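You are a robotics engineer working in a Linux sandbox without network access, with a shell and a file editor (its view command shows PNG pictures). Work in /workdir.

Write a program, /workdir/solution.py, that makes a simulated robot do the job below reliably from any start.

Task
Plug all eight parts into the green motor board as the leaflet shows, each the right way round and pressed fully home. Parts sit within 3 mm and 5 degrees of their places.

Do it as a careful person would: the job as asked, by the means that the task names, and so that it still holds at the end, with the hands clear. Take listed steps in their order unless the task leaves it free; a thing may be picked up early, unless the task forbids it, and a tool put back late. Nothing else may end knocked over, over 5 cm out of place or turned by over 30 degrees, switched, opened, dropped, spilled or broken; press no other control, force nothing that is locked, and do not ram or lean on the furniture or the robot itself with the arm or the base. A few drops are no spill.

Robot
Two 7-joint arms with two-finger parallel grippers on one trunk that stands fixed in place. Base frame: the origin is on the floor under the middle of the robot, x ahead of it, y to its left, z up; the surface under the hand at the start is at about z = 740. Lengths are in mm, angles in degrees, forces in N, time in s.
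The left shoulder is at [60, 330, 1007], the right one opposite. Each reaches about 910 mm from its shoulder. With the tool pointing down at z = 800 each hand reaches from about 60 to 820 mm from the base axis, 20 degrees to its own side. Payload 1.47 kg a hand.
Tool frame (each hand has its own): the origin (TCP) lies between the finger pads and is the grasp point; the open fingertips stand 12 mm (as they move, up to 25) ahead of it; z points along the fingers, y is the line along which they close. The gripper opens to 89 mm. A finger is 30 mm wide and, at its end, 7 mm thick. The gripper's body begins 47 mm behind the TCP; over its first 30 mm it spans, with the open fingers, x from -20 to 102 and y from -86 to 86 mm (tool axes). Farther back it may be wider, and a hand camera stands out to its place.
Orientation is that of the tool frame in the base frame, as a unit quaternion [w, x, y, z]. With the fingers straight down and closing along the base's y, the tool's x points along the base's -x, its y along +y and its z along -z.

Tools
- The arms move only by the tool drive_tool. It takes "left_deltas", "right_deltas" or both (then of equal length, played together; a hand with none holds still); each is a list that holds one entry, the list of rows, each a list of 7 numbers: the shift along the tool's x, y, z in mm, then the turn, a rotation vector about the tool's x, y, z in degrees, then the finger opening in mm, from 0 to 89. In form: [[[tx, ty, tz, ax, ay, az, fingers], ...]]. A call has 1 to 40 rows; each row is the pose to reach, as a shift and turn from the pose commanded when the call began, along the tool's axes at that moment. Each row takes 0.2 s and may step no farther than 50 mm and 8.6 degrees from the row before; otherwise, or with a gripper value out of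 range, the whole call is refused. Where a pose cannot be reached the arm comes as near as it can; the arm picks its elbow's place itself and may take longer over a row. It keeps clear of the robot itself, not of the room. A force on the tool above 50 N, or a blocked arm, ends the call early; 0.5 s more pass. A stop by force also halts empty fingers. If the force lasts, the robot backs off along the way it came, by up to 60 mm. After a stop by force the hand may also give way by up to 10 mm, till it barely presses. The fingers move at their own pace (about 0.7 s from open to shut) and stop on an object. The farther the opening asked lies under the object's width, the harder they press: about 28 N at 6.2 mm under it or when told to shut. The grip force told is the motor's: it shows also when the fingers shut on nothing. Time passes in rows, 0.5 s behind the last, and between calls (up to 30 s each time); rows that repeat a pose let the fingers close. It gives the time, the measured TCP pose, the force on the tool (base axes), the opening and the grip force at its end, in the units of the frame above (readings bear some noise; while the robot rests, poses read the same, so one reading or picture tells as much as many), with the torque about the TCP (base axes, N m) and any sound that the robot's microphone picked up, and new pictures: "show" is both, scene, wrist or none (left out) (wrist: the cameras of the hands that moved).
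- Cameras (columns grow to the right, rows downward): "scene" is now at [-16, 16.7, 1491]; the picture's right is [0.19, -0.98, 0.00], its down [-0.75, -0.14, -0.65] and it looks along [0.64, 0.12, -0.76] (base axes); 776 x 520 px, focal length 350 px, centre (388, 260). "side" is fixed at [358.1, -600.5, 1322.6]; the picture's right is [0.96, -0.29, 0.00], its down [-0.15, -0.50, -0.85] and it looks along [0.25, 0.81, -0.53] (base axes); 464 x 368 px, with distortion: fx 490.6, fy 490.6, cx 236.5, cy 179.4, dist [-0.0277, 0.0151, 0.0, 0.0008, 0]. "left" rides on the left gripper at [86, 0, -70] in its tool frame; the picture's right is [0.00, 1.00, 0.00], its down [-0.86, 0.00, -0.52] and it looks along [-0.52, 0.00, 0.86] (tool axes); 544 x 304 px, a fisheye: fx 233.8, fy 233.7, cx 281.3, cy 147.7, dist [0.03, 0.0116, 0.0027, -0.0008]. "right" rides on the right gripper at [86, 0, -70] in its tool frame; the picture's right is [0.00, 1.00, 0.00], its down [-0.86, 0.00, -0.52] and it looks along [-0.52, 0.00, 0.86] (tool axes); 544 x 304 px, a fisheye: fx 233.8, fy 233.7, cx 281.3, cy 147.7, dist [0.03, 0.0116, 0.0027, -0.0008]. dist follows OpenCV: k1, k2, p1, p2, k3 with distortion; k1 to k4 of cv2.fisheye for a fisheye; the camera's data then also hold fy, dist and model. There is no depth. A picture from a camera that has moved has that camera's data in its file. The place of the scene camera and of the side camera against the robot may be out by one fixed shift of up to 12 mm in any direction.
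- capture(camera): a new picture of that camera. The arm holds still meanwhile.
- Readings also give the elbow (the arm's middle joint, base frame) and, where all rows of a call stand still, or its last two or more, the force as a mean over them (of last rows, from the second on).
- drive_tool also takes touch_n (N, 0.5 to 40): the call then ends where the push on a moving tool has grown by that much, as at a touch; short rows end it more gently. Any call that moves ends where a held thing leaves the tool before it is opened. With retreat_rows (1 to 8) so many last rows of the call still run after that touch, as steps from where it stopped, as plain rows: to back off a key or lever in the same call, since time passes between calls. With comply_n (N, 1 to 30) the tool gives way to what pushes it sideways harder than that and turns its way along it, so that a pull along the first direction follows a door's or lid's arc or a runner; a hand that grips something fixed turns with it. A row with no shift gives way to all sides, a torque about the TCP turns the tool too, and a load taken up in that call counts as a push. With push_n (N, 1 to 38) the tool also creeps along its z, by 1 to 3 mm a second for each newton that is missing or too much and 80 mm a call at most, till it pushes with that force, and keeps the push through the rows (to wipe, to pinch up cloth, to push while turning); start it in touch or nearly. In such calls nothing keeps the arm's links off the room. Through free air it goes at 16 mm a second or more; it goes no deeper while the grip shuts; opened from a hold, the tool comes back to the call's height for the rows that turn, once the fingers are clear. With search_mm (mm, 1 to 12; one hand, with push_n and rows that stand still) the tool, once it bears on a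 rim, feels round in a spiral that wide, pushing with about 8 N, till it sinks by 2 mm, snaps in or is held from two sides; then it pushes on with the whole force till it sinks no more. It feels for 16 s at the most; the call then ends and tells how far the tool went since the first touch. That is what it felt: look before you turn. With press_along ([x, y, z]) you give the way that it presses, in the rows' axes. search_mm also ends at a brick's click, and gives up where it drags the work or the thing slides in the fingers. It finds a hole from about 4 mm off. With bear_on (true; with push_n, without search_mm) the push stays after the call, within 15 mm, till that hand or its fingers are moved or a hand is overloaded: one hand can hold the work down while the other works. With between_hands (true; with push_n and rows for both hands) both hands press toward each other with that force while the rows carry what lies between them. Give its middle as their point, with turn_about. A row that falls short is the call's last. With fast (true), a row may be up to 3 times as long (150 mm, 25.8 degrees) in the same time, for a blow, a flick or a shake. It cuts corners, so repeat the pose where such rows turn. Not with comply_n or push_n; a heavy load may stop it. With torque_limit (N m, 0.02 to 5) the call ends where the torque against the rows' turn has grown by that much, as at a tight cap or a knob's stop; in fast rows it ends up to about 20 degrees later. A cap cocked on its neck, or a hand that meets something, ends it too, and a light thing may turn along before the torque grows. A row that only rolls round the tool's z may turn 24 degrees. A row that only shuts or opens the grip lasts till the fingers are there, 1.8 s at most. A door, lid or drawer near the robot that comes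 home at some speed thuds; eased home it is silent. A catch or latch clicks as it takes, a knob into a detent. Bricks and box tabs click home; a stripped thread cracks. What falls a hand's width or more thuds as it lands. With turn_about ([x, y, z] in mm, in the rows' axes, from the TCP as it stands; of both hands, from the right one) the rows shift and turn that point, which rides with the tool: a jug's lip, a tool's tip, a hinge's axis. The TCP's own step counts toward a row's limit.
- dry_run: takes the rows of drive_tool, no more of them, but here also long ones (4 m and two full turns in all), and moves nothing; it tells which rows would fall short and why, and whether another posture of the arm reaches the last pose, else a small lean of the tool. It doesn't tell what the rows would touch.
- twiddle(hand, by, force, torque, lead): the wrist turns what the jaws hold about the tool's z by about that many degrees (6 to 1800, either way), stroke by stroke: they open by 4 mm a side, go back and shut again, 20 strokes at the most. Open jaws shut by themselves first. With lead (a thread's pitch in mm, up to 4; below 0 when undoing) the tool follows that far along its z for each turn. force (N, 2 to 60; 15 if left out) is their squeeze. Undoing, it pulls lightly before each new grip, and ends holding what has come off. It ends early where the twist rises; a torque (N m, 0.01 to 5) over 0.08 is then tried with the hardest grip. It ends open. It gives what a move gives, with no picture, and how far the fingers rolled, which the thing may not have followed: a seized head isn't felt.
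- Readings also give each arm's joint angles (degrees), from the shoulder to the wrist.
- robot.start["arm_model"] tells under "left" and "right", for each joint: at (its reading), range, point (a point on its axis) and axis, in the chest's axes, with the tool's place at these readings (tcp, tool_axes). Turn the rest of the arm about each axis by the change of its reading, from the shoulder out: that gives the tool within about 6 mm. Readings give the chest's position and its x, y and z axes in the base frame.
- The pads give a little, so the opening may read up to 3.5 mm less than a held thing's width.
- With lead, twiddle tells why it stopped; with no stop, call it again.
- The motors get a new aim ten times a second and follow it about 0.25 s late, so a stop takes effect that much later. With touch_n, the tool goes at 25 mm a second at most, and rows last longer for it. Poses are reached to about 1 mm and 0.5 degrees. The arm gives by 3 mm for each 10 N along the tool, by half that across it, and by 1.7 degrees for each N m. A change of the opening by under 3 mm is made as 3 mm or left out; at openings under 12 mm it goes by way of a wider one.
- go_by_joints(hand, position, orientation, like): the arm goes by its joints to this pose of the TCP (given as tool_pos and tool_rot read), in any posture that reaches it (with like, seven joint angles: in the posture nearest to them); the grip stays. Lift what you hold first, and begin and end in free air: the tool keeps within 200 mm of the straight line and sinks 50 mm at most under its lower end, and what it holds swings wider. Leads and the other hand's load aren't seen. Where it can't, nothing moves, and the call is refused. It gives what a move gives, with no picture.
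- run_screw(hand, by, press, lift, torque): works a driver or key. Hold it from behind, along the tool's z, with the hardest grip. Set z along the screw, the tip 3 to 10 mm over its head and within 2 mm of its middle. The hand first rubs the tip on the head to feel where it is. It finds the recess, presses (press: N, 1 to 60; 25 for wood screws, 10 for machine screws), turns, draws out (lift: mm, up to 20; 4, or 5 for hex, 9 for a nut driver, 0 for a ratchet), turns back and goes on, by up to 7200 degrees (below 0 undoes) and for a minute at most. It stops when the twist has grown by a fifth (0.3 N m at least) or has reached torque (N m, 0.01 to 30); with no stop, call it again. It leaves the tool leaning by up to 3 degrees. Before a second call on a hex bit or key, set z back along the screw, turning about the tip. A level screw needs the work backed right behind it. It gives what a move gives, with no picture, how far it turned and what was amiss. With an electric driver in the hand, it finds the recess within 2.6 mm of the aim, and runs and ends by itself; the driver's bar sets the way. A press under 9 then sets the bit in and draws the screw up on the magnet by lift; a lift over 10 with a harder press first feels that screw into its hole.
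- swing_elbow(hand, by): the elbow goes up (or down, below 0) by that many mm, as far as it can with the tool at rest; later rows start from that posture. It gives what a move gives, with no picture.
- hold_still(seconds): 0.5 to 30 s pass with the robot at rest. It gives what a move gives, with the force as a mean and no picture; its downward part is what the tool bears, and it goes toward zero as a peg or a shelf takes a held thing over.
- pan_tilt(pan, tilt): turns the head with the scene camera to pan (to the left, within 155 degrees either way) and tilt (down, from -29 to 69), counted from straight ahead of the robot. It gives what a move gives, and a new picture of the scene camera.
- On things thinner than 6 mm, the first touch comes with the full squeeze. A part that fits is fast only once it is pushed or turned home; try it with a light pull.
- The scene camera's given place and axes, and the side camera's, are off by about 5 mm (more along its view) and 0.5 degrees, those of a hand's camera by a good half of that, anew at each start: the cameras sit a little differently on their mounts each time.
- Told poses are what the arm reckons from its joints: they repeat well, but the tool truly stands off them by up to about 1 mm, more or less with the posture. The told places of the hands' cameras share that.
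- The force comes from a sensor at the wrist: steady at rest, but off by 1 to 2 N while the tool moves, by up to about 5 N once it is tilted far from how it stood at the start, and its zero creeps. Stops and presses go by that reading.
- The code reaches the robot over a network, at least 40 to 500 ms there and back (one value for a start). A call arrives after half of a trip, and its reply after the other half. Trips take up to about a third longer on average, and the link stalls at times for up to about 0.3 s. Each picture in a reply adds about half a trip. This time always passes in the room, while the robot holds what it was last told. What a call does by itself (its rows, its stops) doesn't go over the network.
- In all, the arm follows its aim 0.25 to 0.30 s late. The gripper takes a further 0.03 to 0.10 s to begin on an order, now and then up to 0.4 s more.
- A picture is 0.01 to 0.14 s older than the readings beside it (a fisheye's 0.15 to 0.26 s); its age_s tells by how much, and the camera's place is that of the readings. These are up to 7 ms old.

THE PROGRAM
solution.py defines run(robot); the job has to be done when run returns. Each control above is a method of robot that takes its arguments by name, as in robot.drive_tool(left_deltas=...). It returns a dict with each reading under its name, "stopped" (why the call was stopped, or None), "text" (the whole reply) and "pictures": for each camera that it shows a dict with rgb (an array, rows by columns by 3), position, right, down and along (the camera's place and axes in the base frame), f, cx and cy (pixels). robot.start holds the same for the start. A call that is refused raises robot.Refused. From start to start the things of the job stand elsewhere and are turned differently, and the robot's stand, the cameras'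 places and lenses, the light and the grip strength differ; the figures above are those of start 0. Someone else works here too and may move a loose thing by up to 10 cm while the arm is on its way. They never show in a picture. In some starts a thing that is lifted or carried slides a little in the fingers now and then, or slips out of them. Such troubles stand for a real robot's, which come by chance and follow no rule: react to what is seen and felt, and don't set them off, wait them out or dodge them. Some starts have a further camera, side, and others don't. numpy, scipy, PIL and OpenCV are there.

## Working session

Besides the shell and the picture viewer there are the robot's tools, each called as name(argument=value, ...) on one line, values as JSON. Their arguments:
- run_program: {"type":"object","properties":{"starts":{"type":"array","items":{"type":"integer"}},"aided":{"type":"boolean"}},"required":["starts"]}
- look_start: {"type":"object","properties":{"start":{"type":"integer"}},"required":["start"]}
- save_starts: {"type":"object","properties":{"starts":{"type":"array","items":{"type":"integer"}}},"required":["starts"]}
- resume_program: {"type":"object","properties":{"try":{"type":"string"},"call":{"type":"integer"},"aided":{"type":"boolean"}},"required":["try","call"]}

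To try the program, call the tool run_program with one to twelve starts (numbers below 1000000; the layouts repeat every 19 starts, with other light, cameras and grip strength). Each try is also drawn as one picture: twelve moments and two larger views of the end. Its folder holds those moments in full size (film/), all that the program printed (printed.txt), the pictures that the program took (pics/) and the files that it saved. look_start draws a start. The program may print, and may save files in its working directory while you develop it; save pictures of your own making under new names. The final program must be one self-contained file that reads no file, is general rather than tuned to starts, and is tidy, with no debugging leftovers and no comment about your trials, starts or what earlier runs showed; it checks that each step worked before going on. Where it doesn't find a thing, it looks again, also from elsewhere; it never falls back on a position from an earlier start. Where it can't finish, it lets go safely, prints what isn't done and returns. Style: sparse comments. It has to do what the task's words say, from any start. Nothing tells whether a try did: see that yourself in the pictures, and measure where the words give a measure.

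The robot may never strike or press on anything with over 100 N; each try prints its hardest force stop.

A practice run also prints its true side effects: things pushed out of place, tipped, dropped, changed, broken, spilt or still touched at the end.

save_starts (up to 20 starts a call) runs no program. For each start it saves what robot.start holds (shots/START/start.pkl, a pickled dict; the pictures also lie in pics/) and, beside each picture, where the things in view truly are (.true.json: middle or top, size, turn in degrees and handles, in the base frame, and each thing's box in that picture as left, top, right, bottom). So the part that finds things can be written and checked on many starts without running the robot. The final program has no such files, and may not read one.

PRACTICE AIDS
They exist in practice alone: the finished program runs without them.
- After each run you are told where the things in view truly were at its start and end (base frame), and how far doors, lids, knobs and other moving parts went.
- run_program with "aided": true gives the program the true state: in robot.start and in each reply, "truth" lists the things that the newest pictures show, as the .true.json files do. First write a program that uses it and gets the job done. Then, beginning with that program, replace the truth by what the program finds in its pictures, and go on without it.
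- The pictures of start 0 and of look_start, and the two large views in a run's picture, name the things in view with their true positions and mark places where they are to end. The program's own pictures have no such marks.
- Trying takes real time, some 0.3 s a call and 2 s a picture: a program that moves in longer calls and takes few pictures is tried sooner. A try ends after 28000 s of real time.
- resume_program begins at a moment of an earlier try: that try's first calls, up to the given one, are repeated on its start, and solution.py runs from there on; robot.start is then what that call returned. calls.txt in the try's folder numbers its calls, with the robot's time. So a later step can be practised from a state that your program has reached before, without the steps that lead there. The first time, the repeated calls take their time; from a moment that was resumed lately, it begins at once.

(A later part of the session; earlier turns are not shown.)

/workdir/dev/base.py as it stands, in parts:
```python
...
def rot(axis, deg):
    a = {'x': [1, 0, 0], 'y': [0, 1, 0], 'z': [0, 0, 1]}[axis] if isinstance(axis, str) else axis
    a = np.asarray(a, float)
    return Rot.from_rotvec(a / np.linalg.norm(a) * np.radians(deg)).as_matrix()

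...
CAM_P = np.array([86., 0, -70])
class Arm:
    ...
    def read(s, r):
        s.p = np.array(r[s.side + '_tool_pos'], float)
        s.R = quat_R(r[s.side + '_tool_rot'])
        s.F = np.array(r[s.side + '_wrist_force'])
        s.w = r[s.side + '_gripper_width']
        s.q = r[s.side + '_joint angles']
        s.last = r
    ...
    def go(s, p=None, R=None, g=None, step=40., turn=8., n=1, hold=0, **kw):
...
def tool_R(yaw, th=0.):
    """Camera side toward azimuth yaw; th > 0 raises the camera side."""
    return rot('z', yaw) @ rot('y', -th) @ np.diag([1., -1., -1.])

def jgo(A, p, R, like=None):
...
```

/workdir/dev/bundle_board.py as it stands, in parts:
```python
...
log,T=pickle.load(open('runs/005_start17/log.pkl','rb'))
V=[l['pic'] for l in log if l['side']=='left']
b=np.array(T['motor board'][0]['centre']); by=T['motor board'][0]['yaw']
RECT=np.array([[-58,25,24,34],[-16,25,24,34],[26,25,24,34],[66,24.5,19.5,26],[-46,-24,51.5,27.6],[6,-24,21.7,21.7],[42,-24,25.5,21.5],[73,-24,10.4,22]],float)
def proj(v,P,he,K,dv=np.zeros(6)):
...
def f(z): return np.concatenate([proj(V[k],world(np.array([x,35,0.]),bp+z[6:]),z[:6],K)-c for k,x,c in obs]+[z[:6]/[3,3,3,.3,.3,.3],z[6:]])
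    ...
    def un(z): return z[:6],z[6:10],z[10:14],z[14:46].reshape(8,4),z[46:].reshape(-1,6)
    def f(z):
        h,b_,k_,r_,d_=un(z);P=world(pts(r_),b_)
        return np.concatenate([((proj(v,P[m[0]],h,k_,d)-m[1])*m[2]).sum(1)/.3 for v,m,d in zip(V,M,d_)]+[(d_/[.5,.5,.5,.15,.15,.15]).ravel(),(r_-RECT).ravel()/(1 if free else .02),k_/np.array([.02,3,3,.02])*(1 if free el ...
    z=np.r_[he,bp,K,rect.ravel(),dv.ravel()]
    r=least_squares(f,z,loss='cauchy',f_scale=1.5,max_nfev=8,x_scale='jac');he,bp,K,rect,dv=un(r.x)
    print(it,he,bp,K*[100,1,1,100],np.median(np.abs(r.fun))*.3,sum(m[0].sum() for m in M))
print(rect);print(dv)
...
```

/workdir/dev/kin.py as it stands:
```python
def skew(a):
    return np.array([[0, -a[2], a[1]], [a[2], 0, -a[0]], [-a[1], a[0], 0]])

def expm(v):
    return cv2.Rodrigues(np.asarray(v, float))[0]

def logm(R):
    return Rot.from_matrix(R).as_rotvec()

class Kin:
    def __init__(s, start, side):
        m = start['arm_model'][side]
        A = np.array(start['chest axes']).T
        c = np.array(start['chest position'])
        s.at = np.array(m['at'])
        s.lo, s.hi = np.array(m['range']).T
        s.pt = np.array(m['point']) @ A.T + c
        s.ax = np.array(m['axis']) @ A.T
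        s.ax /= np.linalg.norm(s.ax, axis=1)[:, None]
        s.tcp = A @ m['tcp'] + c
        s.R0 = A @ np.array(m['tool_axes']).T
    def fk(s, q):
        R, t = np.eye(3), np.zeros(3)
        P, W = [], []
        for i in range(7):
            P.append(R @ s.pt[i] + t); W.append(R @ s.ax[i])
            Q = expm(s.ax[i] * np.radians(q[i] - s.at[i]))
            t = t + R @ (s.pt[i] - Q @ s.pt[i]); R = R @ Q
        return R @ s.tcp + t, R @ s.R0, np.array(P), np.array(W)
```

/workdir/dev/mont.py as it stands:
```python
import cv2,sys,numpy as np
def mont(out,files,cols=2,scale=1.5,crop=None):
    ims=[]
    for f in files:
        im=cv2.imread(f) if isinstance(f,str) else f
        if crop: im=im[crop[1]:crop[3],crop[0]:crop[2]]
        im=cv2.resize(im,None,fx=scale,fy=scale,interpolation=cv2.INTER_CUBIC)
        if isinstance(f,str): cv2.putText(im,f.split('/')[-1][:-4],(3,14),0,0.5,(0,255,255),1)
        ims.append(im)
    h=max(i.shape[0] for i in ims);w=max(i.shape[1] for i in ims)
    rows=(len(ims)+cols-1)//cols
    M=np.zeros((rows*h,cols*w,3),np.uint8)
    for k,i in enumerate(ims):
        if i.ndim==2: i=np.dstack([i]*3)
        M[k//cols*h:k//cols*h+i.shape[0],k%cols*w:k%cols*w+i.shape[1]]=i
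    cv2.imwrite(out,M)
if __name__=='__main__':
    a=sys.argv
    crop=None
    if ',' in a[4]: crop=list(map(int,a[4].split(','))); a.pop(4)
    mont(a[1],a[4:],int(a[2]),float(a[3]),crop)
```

View /workdir/v/a.png

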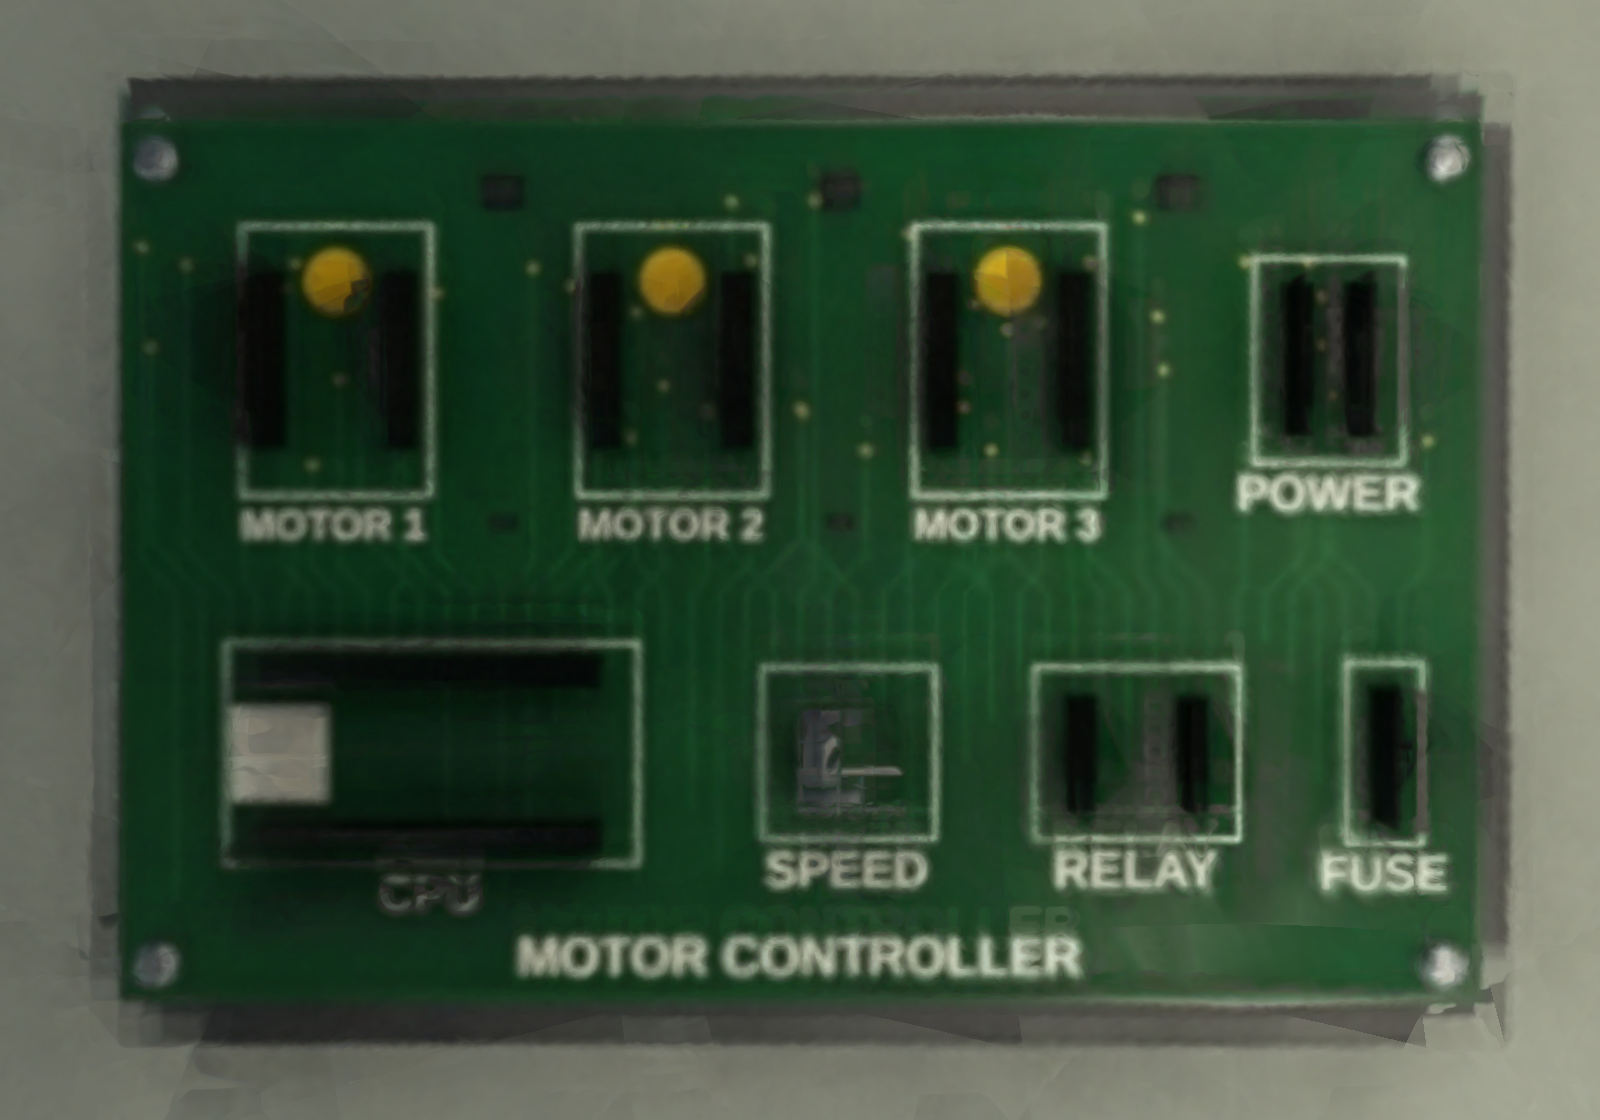

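```bash
cd /workdir; python3 - <<'EOF'
s=open('dev/bundle_board.py').read()
s=s.replace("RECT=np.array([[-58,25,24,34],[-16,25,24,34],[26,25,24,34],[66,24.5,19.5,26],[-46,-24,51.5,27.6],[6,-24,21.7,21.7],[42,-24,25.5,21.5],[73,-24,10.4,22]],float)",
"RECT=np.array([[-58,25,23.6,33.6],[-16,25,23.6,33.6],[26,25,23.6,33.6],[66,25,18.6,25.6],[-46,-24,51.6,27.6],[6,-24,21.6,21.6],[42,-24,25.6,21.6],[73,-24,9.6,22.6]],float)")
s=s.replace("""    r=least_squares(f,z,loss='cauchy',f_scale=1.5,max_nfev=8,x_scale='jac');he,bp,K,rect,dv=un(r.x)
""","""    nm=sum(m[0].sum() for m in M)
    for _ in range(2):
        r0=f(z);J=np.stack([(f(z+e*1e-4)-r0)/1e-4 for e in np.eye(len(z))],1)
        dz=np.zeros(len(z))
        for _ in range(10):
            w=np.ones(len(r0));w[:nm]=1/(1+((r0+J@dz)[:nm]/(rng*.4))**2)
            dz=-np.linalg.solve(J.T@(J*w[:,None]),J.T@(w*r0))
        z=z+dz
    class r: fun=f(z)
    he,bp,K,rect,dv=un(z)
""").replace("(1 if free else .02)","(.02)")
open('dev/bundle_board.py','w').write(s)
EOF
time python3 dev/bundle_board.py 2>&1 | grep -v WARN
```

```text
[ 2.68 -0.34 -2.65 -0.    0.08 -0.45] [541.82 213.02 755.86 -14.66] 12
0 [ 2.63  1.15 -5.09 -0.26  0.15  0.04] [542.17 212.45 758.21 -15.32] [ 0.   -0.01 -0.   -0.02] 0.10461054605506985 4708
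1 [ 2.57  1.14 -5.06 -0.26  0.18  0.03] [542.13 212.43 758.19 -15.3 ] [ 0.   -0.01 -0.   -0.02] 0.09218977063517464 4719
2 [ 2.41  0.99 -5.01 -0.15 -0.03 -0.01] [542.13 212.43 758.07 -15.26] [ 0.06 -1.16 -0.57 -0.12] 0.0804267214910164 4495
3 [ 2.41  0.93 -4.95 -0.17 -0.02 -0.01] [542.13 212.42 757.98 -15.26] [ 0.07 -1.11 -0.53 -0.12] 0.07259477974618551 4290
4 [ 2.38  0.89 -4.86 -0.16  0.   -0.02] [542.12 212.42 757.92 -15.24] [ 0.05 -1.08 -0.59 -0.11] 0.07059953015672048 4166
5 [ 2.38  0.9  -4.86 -0.15  0.   -0.02] [542.11 212.42 757.93 -15.24] [ 0.05 -1.08 -0.6  -0.11] 0.0708163469584 4169
6 [ 2.37  0.89 -4.86 -0.15  0.01 -0.02] [542.11 212.42 757.93 -15.24] [ 0.05 -1.08 -0.6  -0.11] 0.07068037566851337 4167
[[-57.99  25.02  23.59  33.6 ]
 [-16.03  25.03  23.56  33.59]
 [ 26.01  25.05  23.59  33.6 ]
 [ 66.03  24.98  18.59  25.59]
 [-46.03 -24.06  51.56  27.59]
 [  6.02 -24.01  21.62  21.56]
 [ 42.01 -23.99  25.58  21.56]
 [ 72.99 -24.01   9.57  22.59]]
[[-0.65  0.4  -0.52  0.1  -0.1  -0.13]
 [-0.22 -0.08 -0.41  0.06  0.06 -0.03]
 [ 0.39  0.83 -0.42 -0.2   0.06  0.03]
 [-0.36  0.38 -0.57  0.11 -0.22 -0.07]
 [-0.07 -0.11 -1.02  0.06 -0.22 -0.02]
 [ 0.02 -0.78 -0.18 -0.28  0.18 -0.23]
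 [ 0.38  0.31 -0.74  0.17 -0.12 -0.16]
 [ 0.91  0.47  2.04 -0.09 -0.23  0.24]
 [-0.01 -0.22 -0.56 -0.01 -0.02  0.06]
 [-0.43 -0.39  1.08 -0.02 -0.03  0.  ]
 [ 0.37 -0.43  0.18 -0.01 -0.2   0.13]
 [-0.24 -0.39 -0.09 -0.03  0.03 -0.04]
 [-0.61  0.18  0.45 -0.07  0.02 -0.1 ]
 [-0.21  0.04  0.45 -0.15  0.09  0.07]
 [ 0.13  0.39  0.27  0.13  0.08  0.05]
 [-0.15 -0.39 -0.29  0.06  0.12 -0.  ]
 [-0.84  0.22 -0.09  0.15  0.31  0.12]
 [ 0.22  0.12  0.08  0.09  0.06  0.14]
 [ 0.23 -0.09  0.25 -0.14  0.05 -0.05]
 [-0.14  0.12  0.1  -0.03  0.04 -0.04]
 [ 1.34 -0.55 -0.15  0.09  0.03  0.04]]
real	0m13.721s
user	0m15.672s
sys	0m0.727s
```

```bash
cd /workdir; cat > dev/e5.py <<'EOF'
def run(robot):
    np.set_printoptions(precision=2, suppress=True)
    L, Rr = Arm(robot, 'left'), Arm(robot, 'right')
    log = []
    def camtool(pic):
        Rc = np.stack([pic['right'], pic['down'], pic['along']], 1)
        N = np.array([[0, 1, 0], [-0.8562, 0, -0.5166], [-0.5166, 0, 0.8562]]).T
        R = Rc @ N.T
        return pic['position'] - R @ CAM_P, R
    Rr.go([350, -400, 1000])
    jgo(L, [420, 100, 900], tool_R(0))
    for tgt in ([420, 60, 800], [420, 63, 800], [420, 63, 790]):
        r = L.go(tgt, tool_R(0), show='wrist'); print('go', r['clock'], L.p - tgt, camtool(r['pictures']['left'])[0] - tgt)
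        for k in range(4):
            r = robot.capture(camera='left'); print('  cap', camtool(r['pictures']['left'])[0] - tgt)
        r = robot.hold_still(seconds=1); L.read(r); print('  hold', r['clock'], L.p - tgt)
    for g in (89, 70, 50, 35, 25, 20, 12, 6, 0):
        L.go([420, 63, 772], g=g, hold=4)
        r = L.go(hold=2, show='wrist'); w = L.w
        log.append(dict(side='left', p=L.p, R=L.R, w=w, pic=r['pictures']['left']))
        r = L.go([420, 63, 745], step=1.5, touch_n=3)
        print(g, w, r['stopped'], L.p, L.F)
        r = robot.hold_still(seconds=0.7); L.read(r); print('   ', L.p, L.F, r['left_mean force'])
        if g == 89: print(r['text'])
        r = L.go(L.cp + [0, 0, 15]); print('   up', L.p - L.cp)
    L.go([450, 60, 850], g=89)
    jgo(Rr, [450, -150, 900], tool_R(90, 60))
    Rr.go([470, -60, 810], tool_R(90, 90), g=89)
    for yaw in (0, 90):
        for g in (89, 35, 20, 0):
            L.go(R=tool_R(yaw), g=g, hold=5)
            r = robot.capture(camera='right')
            log.append(dict(side='right', p=L.p, R=L.R, w=L.w, pic=r['pictures']['right']))
    pickle.dump(log, open('log.pkl', 'wb'))
EOF
sed -i 's/Rr.go(\[470, -60, 810\], tool_R(90, 90), g=89)/Rr.go([450, -45, 840], tool_R(90, 90), g=89)/' dev/e5.py
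cat dev/base.py dev/kin.py dev/e5.py > solution.py
```

```text
(no output)
```

run_program(starts=[17])

```text
start 17: the program ran to its end; ended at 107 s after 84 calls; force stops 0; side effects: none; picture: runs/006_start17/film.png
truly, at the start (base frame, mm): motor board middle [543.0, 213.0, 759.0], turned -15.0 degrees; processor module middle [547.0, -37.0, 762.0], turned -90.0 degrees; motor driver middle [653.0, -25.0, 763.0], turned -90.0 degrees; motor driver middle [653.0, -80.0, 763.0], turned -90.0 degrees; motor driver middle [653.0, -135.0, 763.0], turned -90.0 degrees; relay middle [600.0, -25.0, 767.0], turned -90.0 degrees; fuse middle [600.0, -80.0, 762.0], turned -90.0 degrees; terminal plug middle [600.0, -135.0, 762.0], turned -90.0 degrees; speed knob middle [542.0, -107.0, 760.0], turned 17.0 degrees; module board middle [595.0, -80.0, 749.0], turned -90.0 degrees
truly, at the end (base frame, mm): motor board middle [543.0, 213.0, 759.0], turned -15.0 degrees; processor module middle [547.0, -37.0, 762.0], turned -90.0 degrees; motor driver middle [653.0, -25.0, 763.0], turned -90.0 degrees; motor driver middle [653.0, -80.0, 763.0], turned -90.0 degrees; motor driver middle [653.0, -135.0, 763.0], turned -90.0 degrees; relay middle [600.0, -25.0, 767.0], turned -90.0 degrees; fuse middle [600.0, -80.0, 762.0], turned -90.0 degrees; terminal plug middle [600.0, -135.0, 762.0], turned -90.0 degrees; speed knob middle [542.0, -107.0, 760.0], turned 17.0 degrees; module board middle [595.0, -80.0, 749.0], turned -90.0 degrees; controller leaflet middle [872.0, 172.0, 873.0], turned -88.0 degrees
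bow: [-43.0, -547.9, 1180.9]
chest position: [0.1, -0.1, 1006.9]
chest axes: [[1.0, 0.0, 0.0], [0.0, 1.0, 0.0], [0.0, 0.0, 1.0]]
head pan, tilt: [7.0, 52.5]
   up [-0.2  0.6 -0.4]
70 70.0 stopped in row 11 (left hand): the force on the tool changed by as much as was asked; the commanded pose now lies on the row's line, as far along as the tool got [420.1  62.9 759.4] [ 0.  -0.3  0.1]
    [420.1  62.9 759.4] [ 0.1 -0.2  0.1] [0.03, -0.18, 0.13]
   up [-0.2  0.5 -0.2]
50 50.0 stopped in row 8 (left hand): the force on the tool changed by as much as was asked; the commanded pose now lies on the row's line, as far along as the tool got [419.7  62.9 763.5] [-0.3 -0.1  0.3]
    [419.7  62.9 763.6] [-0.2 -0.1  0.2] [-0.3, -0.17, 0.2]
   up [-0.2  0.4  0.2]
35 34.9 stopped in row 7 (left hand): the force on the tool changed by as much as was asked; the commanded pose now lies on the row's line, as far along as the tool got [420.   62.9 765.1] [-0.2 -0.4  0.4]
    [420.   62.8 765.2] [ 0.1 -0.3  0.2] [-0.08, -0.33, 0.17]
   up [0.1 0.3 0.2]
25 24.8 stopped in row 7 (left hand): the force on the tool changed by as much as was asked; the commanded pose now lies on the row's line, as far along as the tool got [420.7  63.3 765.6] [-0.1 -0.1 -0.2]
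    [420.7  63.3 765.6] [-0.4 -0.4  0.1] [-0.27, -0.19, 0.29]
   up [-0.6  0.2  0. ]
20 20.1 stopped in row 7 (left hand): the force on the tool changed by as much as was asked; the commanded pose now lies on the row's line, as far along as the tool got [419.7  63.  765.9] [-0.2 -0.4  0.3]
    [419.6  63.  765.9] [-0.3 -0.2  0.2] [-0.14, -0.25, 0.27]
   up [-0.8  0.5 -0.5]
12 12.1 stopped in row 7 (left hand): the force on the tool changed by as much as was asked; the commanded pose now lies on the row's line, as far along as the tool got [419.8  63.1 765.8] [ 0.2 -0.4  0.3]
    [419.8  63.1 765.8] [ 0.1 -0.4  0.1] [-0.03, -0.31, 0.08]
   up [-0.6  0.6  0. ]
6 6.0 stopped in row 6 (left hand): the force on the tool changed by as much as was asked; the commanded pose now lies on the row's line, as far along as the tool got [420.   63.1 765.3] [ 0.  -0.3 -0.1]
    [419.9  63.1 765.3] [-0.6 -0.2 -0.3] [-0.22, -0.15, -0.11]
   up [-0.6  0.2 -0.4]
0 0.0 stopped in row 7 (left hand): the force on the tool changed by as much as was asked; the commanded pose now lies on the row's line, as far along as the tool got [420.2  63.  765. ] [ 0.1 -0.1 -0.2]
    [420.1  63.  765. ] [-0.2 -0.1 -0.1] [-0.06, -0.22, 0.04]
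   up [-0.6  0.5 -0.7]
```

```bash
cd /workdir; head -42 runs/006_start17/printed.txt | cut -c1-250; python3 - <<'EOF'
exec(open('dev/base.py').read())
import sys; sys.path.insert(0,'dev')
from mont import mont
log=pickle.load(open('runs/006_start17/log.pkl','rb'))
g=lambda im:(255*(im[...,::-1]/255.)**0.55).astype(np.uint8)
mont('v/a.png',[g(l['pic']['rgb'])[:260,130:430] for l in log[9:]],4,1.6)
mont('v/b.png',[g(log[k]['pic']['rgb'])[150:,60:500] for k in (0,2,5,8)],2,2)
EOF
```

```text
go 8.3 [0.2 0.1 0. ] [ 0.23  0.74 -0.68]
  cap [ 0.09  0.94 -0.66]
  cap [ 0.19  0.63 -0.68]
  cap [ 0.09  0.53 -0.69]
  cap [ 0.1   0.54 -0.69]
  hold 10.4 [0.2 0.1 0.1]
go 11.2 [0.  0.2 0.1] [-0.07  0.69 -0.23]
  cap [-0.07  0.8  -0.23]
  cap [-0.18  0.72 -0.33]
  cap [-0.18  0.75 -0.31]
  cap [-0.19  0.66 -0.31]
  hold 13.3 [-0.2  0.2  0. ]
go 14.2 [ 0.  -0.1  0.3] [0.21 0.71 0.09]
  cap [ 0.12  0.81 -0.13]
  cap [ 0.13  0.99 -0.13]
  cap [ 0.12  0.97 -0.14]
  cap [ 0.13  0.96 -0.13]
  hold 16.2 [-0.1  0.2  0.2]
89 88.7 stopped in row 15 (left hand): the force on the tool changed by as much as was asked; the commanded pose now lies on the row's line, as far along as the tool got [420.   62.8 752.9] [-0.1  0.   0.3]
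    [420.1  62.8 752.9] [-0.1 -0.1  0.3] [-0.29, -0.34, 0.16]
clock: 24.0
left_tool_pos: [420.1, 62.8, 752.9]
left_tool_rot: [0.001, 1.0, 0.001, 0.0]
left_wrist_force: [-0.1, -0.1, 0.3]
left_mean force: [-0.29, -0.34, 0.16]
left_moment: [0.04, -0.01, 0.01]
left_gripper_width: 88.7
left_grasp_force: 0.2
left_joint angles: [28.7, 19.1, 7.4, 133.4, -5.1, 27.7, 40.4]
left_elbow: [184.0, 253.9, 1267.1]
right_tool_pos: [350.6, -400.0, 999.8]
right_tool_rot: [0.0, 0.0, 1.0, 0.0]
right_wrist_force: [-0.1, 0.1, -0.2]
right_mean force: [-0.1, -0.03, 0.0]
right_moment: [-0.01, 0.0, 0.0]
right_gripper_width: 88.7
right_grasp_force: 0.0
right_joint angles: [55.7, -60.8, -46.8, 139.5, -39.6, 90.9, -152.5]
right_elbow: [-43.0, -547.9, 1180.9]
chest position: [0.1, -0.1, 1006.9]
chest axes: [[1.0, 0.0, 0.0], [0.0, 1.0, 0.0], [0.0, 0.0, 1.0]]
head pan, tilt: [7.0, 52.5]
```

View /workdir/v/a.png

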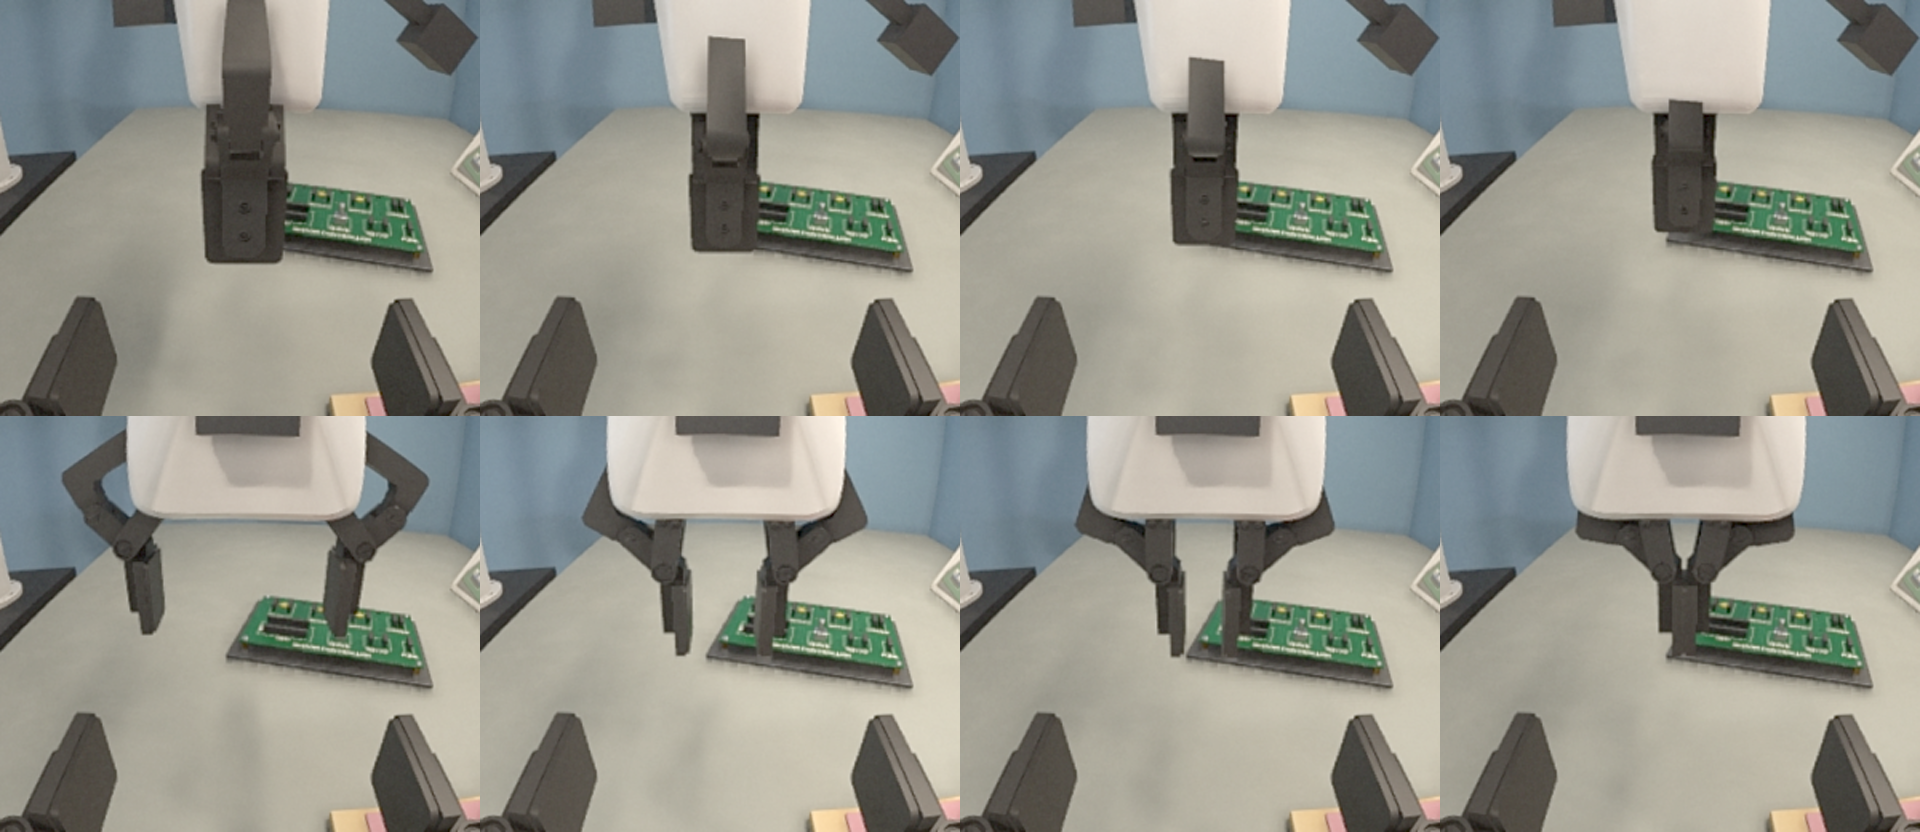

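View /workdir/v/b.png

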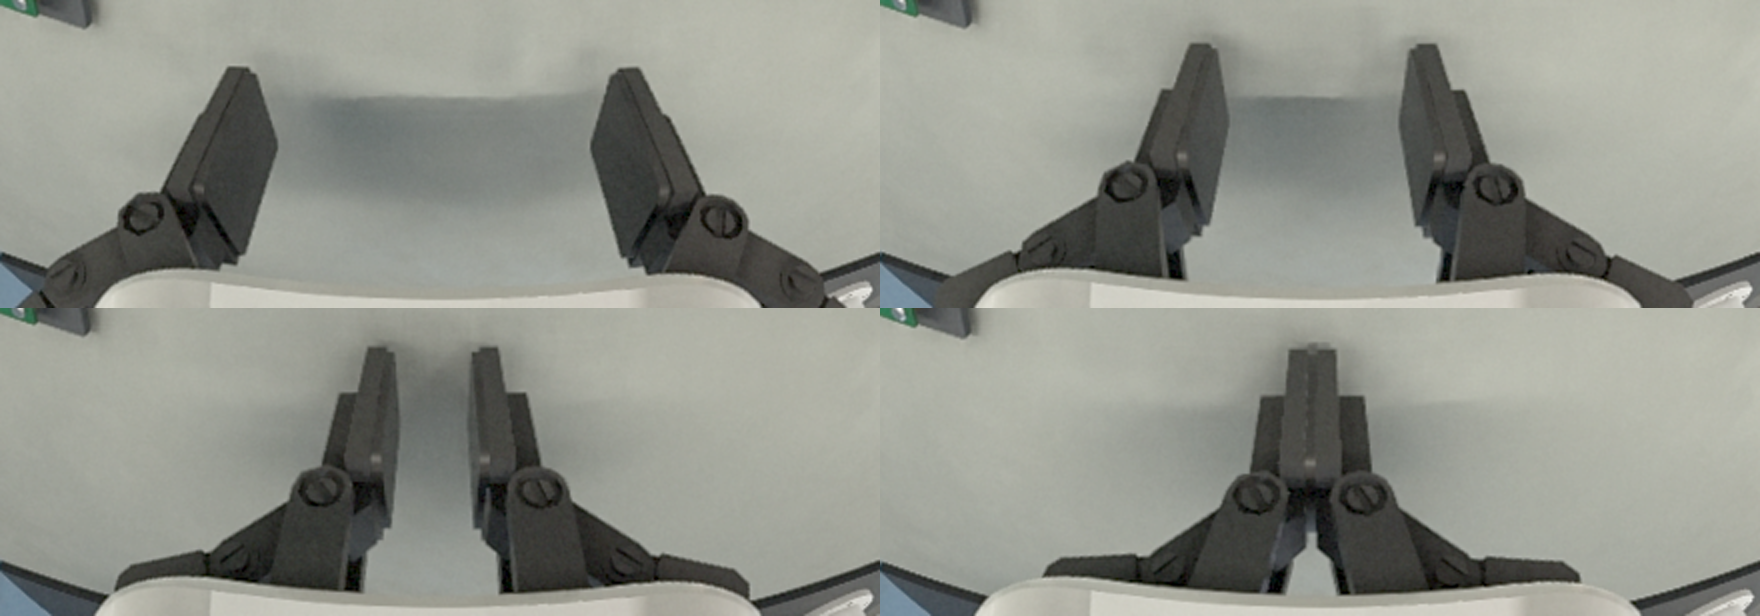

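```bash
cd /workdir; python3 - <<'EOF'
s=open('dev/bundle_board.py').read()
s=s.replace("b=np.array(T['motor","""N=np.array([[0,1,0],[-0.8562,0,-0.5166],[-0.5166,0,0.8562]]).T
for l in log:
    if l['side']=='left':
        v=l['pic'];Rc=l['R']@N
        print(np.round(Rc.T@(v['position']-l['p']-l['R']@CAM_P),2))
        v['position']=l['p']+l['R']@CAM_P;v['right'],v['down'],v['along']=Rc.T
b=np.array(T['motor""").split("pickle.dump")[0]
open('dev/bb2.py','w').write(s)
EOF
python3 dev/bb2.py | tail -52
```

```text
[0.12 0.07 0.59]
[-0.94 -1.67 -0.46]
[ 0.43 -0.58  0.71]
[ 0.   -1.29  0.18]
[ 0.54 -0.36  0.6 ]
[-0.76 -0.02  0.3 ]
[-0.11 -0.36  0.23]
[-0.24 -1.27  0.44]
[-0.55 -0.49  0.24]
[0.12 0.53 0.58]
[ 0.24 -0.42  0.79]
[-0.63 -0.29  0.75]
[-0.8  -0.62  0.03]
[ 0.02 -1.1  -0.41]
[-0.56 -0.02 -0.15]
[ 2.11 -0.3  -2.37  0.11  0.32 -0.18] [541.76 212.35 755.87 -14.71] 12
0 [ 2.65  0.84 -5.09 -0.28  0.15  0.02] [542.25 211.89 758.53 -15.32] [ 0.   -0.01 -0.   -0.02] 0.10613437167179857 4720
1 [ 2.58  0.83 -5.07 -0.29  0.18 -0.  ] [542.22 211.89 758.52 -15.29] [ 0.   -0.01 -0.   -0.02] 0.092418087744186 4708
2 [ 2.41  0.69 -5.01 -0.19 -0.02 -0.05] [542.22 211.89 758.41 -15.24] [ 0.05 -1.13 -0.53 -0.12] 0.08031311641495949 4491
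3 [ 2.4   0.64 -4.95 -0.2  -0.   -0.05] [542.21 211.88 758.33 -15.24] [ 0.06 -1.08 -0.49 -0.12] 0.0741044650910895 4288
4 [ 2.37  0.6  -4.86 -0.19  0.02 -0.06] [542.19 211.88 758.28 -15.22] [ 0.03 -1.03 -0.52 -0.1 ] 0.06994973853410763 4167
5 [ 2.37  0.6  -4.86 -0.19  0.02 -0.06] [542.19 211.88 758.28 -15.22] [ 0.03 -1.04 -0.52 -0.1 ] 0.07079923208214896 4165
6 [ 2.36  0.61 -4.86 -0.2   0.02 -0.06] [542.19 211.88 758.28 -15.22] [ 0.03 -1.04 -0.51 -0.1 ] 0.07040834651209317 4162
[[-58.    25.02  23.59  33.6 ]
 [-16.03  25.03  23.57  33.59]
 [ 26.01  25.05  23.59  33.59]
 [ 66.03  24.98  18.59  25.58]
 [-46.03 -24.06  51.56  27.6 ]
 [  6.02 -24.01  21.62  21.56]
 [ 42.01 -23.99  25.57  21.56]
 [ 72.99 -24.01   9.57  22.59]]
[[-0.83  0.39 -0.27  0.12 -0.13 -0.14]
 [-0.15 -0.09 -0.61  0.09  0.09 -0.08]
 [ 0.42  0.52 -0.38 -0.11  0.14 -0.11]
 [-0.45  0.51 -0.61  0.08 -0.23  0.08]
 [-0.29 -0.09 -0.68  0.05 -0.26  0.17]
 [ 1.06 -0.06 -0.42 -0.25  0.19 -0.3 ]
 [ 0.28  0.54 -0.77  0.19 -0.18 -0.16]
 [ 0.18 -0.2   1.74 -0.09 -0.3   0.17]
 [ 0.16 -0.55 -0.44 -0.06 -0.08  0.02]
 [-0.22 -0.74  1.38 -0.11 -0.06  0.03]
 [ 0.65 -0.55  0.22 -0.05 -0.23  0.2 ]
 [-0.48 -0.12 -0.2  -0.03  0.05 -0.14]
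 [-0.38  0.21  0.2  -0.05 -0.02 -0.1 ]
 [ 0.   -0.74  0.48 -0.2   0.05  0.09]
 [ 0.08  0.3   0.13  0.15  0.06  0.06]
 [ 0.35  0.44 -0.16  0.12  0.06 -0.01]
 [-0.74  0.03  0.07  0.12  0.28  0.26]
 [-0.01  0.09  0.26  0.06  0.17  0.06]
 [-0.06  0.04  0.29 -0.1   0.22 -0.08]
 [-0.07 -0.05 -0.15  0.    0.05 -0.03]
 [ 0.57  0.16 -0.19  0.04  0.14  0.02]]
```

```bash
cd /workdir; cat > dev/e6.py <<'EOF'
def run(robot):
    np.set_printoptions(precision=2, suppress=True)
    L, Rr = Arm(robot, 'left'), Arm(robot, 'right')
    Rr.go([350, -400, 1000])
    B = lambda x, y: np.array([542.2, 212.0, 0]) + rot('z', -15.24) @ [x, y, 0]
    jgo(L, [600, -25, 860], tool_R(0))
    L.go([600, -25, 830], g=32, hold=3, show='wrist')
    zp = 752 + 12 + 25.5
    L.go([600, -25, zp], step=10, hold=1, show='wrist')
    r = L.go(g=0, hold=4, show='wrist'); print(L.w, r['left_grasp_force'], L.F)
    L.go([600, -25, 840], step=10)
    s = B(42, -24)
    L.go(s + [0, 0, 840], tool_R(-15.24 + 90))
    z0 = zp + 14.5
    L.go(s + [0, 0, z0 + 4], step=10, hold=2, show='wrist')
    for dx, dy in [(x, 0) for x in (-3, -2, -1.5, -1, -.5, 0, .5, 1, 1.5, 2, 3)] + [(0, y) for y in (-3, -2, -1.5, -1, -.5, .5, 1, 1.5, 2, 3)]:
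        s = B(42 + dx, -24 + dy)
        L.go(s + [0, 0, z0 + 2.5], hold=1)
        r = L.go(s + [0, 0, z0 - 9], step=0.7, touch_n=3)
        print(dx, dy, bool(r['stopped']), rot('z', 15.24) @ (L.p - B(42, -24) - [0, 0, z0]), L.F, [k for k in r if 'sound' in k or 'hear' in k])
        L.go([L.cp[0], L.cp[1], z0 + 2.5])
EOF
cat dev/base.py dev/kin.py dev/e6.py > solution.py
```

```text
(no output)
```

run_program(starts=[17])

```text
start 17: the program ran to its end; ended at 105 s after 71 calls; force stops 0; side effects: mc relay is still touched; picture: runs/007_start17/film.png
truly, at the start (base frame, mm): motor board middle [543.0, 213.0, 759.0], turned -15.0 degrees; processor module middle [547.0, -37.0, 762.0], turned -90.0 degrees; motor driver middle [653.0, -25.0, 763.0], turned -90.0 degrees; motor driver middle [653.0, -80.0, 763.0], turned -90.0 degrees; motor driver middle [653.0, -135.0, 763.0], turned -90.0 degrees; relay middle [600.0, -25.0, 767.0], turned -90.0 degrees; fuse middle [600.0, -80.0, 762.0], turned -90.0 degrees; terminal plug middle [600.0, -135.0, 762.0], turned -90.0 degrees; speed knob middle [542.0, -107.0, 760.0], turned 17.0 degrees; module board middle [595.0, -80.0, 749.0], turned -90.0 degrees
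truly, at the end (base frame, mm): motor board middle [543.0, 213.0, 759.0], turned -15.0 degrees; processor module middle [547.0, -37.0, 762.0], turned -90.0 degrees; motor driver middle [653.0, -25.0, 763.0], turned -90.0 degrees; motor driver middle [653.0, -80.0, 763.0], turned -90.0 degrees; motor driver middle [653.0, -135.0, 763.0], turned -90.0 degrees; relay middle [578.0, 181.0, 784.0], turned -15.0 degrees; fuse middle [600.0, -80.0, 762.0], turned -90.0 degrees; terminal plug middle [600.0, -135.0, 762.0], turned -90.0 degrees; speed knob middle [542.0, -107.0, 760.0], turned 17.0 degrees; module board middle [595.0, -80.0, 749.0], turned -90.0 degrees; controller leaflet middle [872.0, 172.0, 873.0], turned -88.0 degrees
21.9 28.0 [-0.3  0.   0.1]
-3 0 True [-2.97 -0.19 -6.7 ] [-0.2 -0.4  0.4] []
-2 0 True [-2.52  0.45 -0.7 ] [ 0.2 -0.5  0.3] []
-1.5 0 True [-0.25 -0.28 -0.5 ] [0.2 0.  0.3] []
-1 0 True [-0.41  0.3  -0.4 ] [ 1.5 -0.5 -0.3] []
-0.5 0 True [-0.93 -0.05 -0.3 ] [ 0.7 -0.4  0.3] []
0 0 True [-0.62 -0.07  0.5 ] [ 0.3 -0.4 -0.3] []
0.5 0 True [-0.04  0.09  0.5 ] [-0.3 -0.1  0. ] []
1 0 True [ 0.77 -0.21 -0.9 ] [-0.3 -0.1  0.2] []
1.5 0 True [1.57 0.63 0.4 ] [ 0.3 -0.2  0.2] []
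2 0 True [ 1.71 -0.26 -0.2 ] [-0.3 -0.2 -0.2] []
3 0 True [ 3.57  0.14 -0.5 ] [ 0.  -0.1  0.3] []
0 -3 True [ 0.17 -2.96 -0.5 ] [-0.1 -0.6  0.2] []
0 -2 True [-0.43 -1.88 -0.4 ] [-0.1  0.2  0.2] []
0 -1.5 True [ 0.02 -1.66 -0.6 ] [-0.4 -0.1  0.6] []
0 -1 True [-0.22 -1.52 -0.6 ] [ 0.2 -0.2  0.3] []
0 -0.5 True [ 1.36 -0.46  0.7 ] [ 0.4 -0.3  0.2] []
0 0.5 True [-1.41  0.55 -6.5 ] [-0.3 -0.3  0.2] []
0 1 True [ 1.03  1.11 -0.1 ] [ 1.3 -0.6  0.7] []
0 1.5 True [-0.79  1.33 -0.5 ] [-0.1 -0.4  0.4] []
0 2 True [ 0.55  2.11 -0.8 ] [ 0.3 -0.5  0. ] []
0 3 True [-0.03  3.1  -0.5 ] [-0.2 -0.1  0.4] []
```

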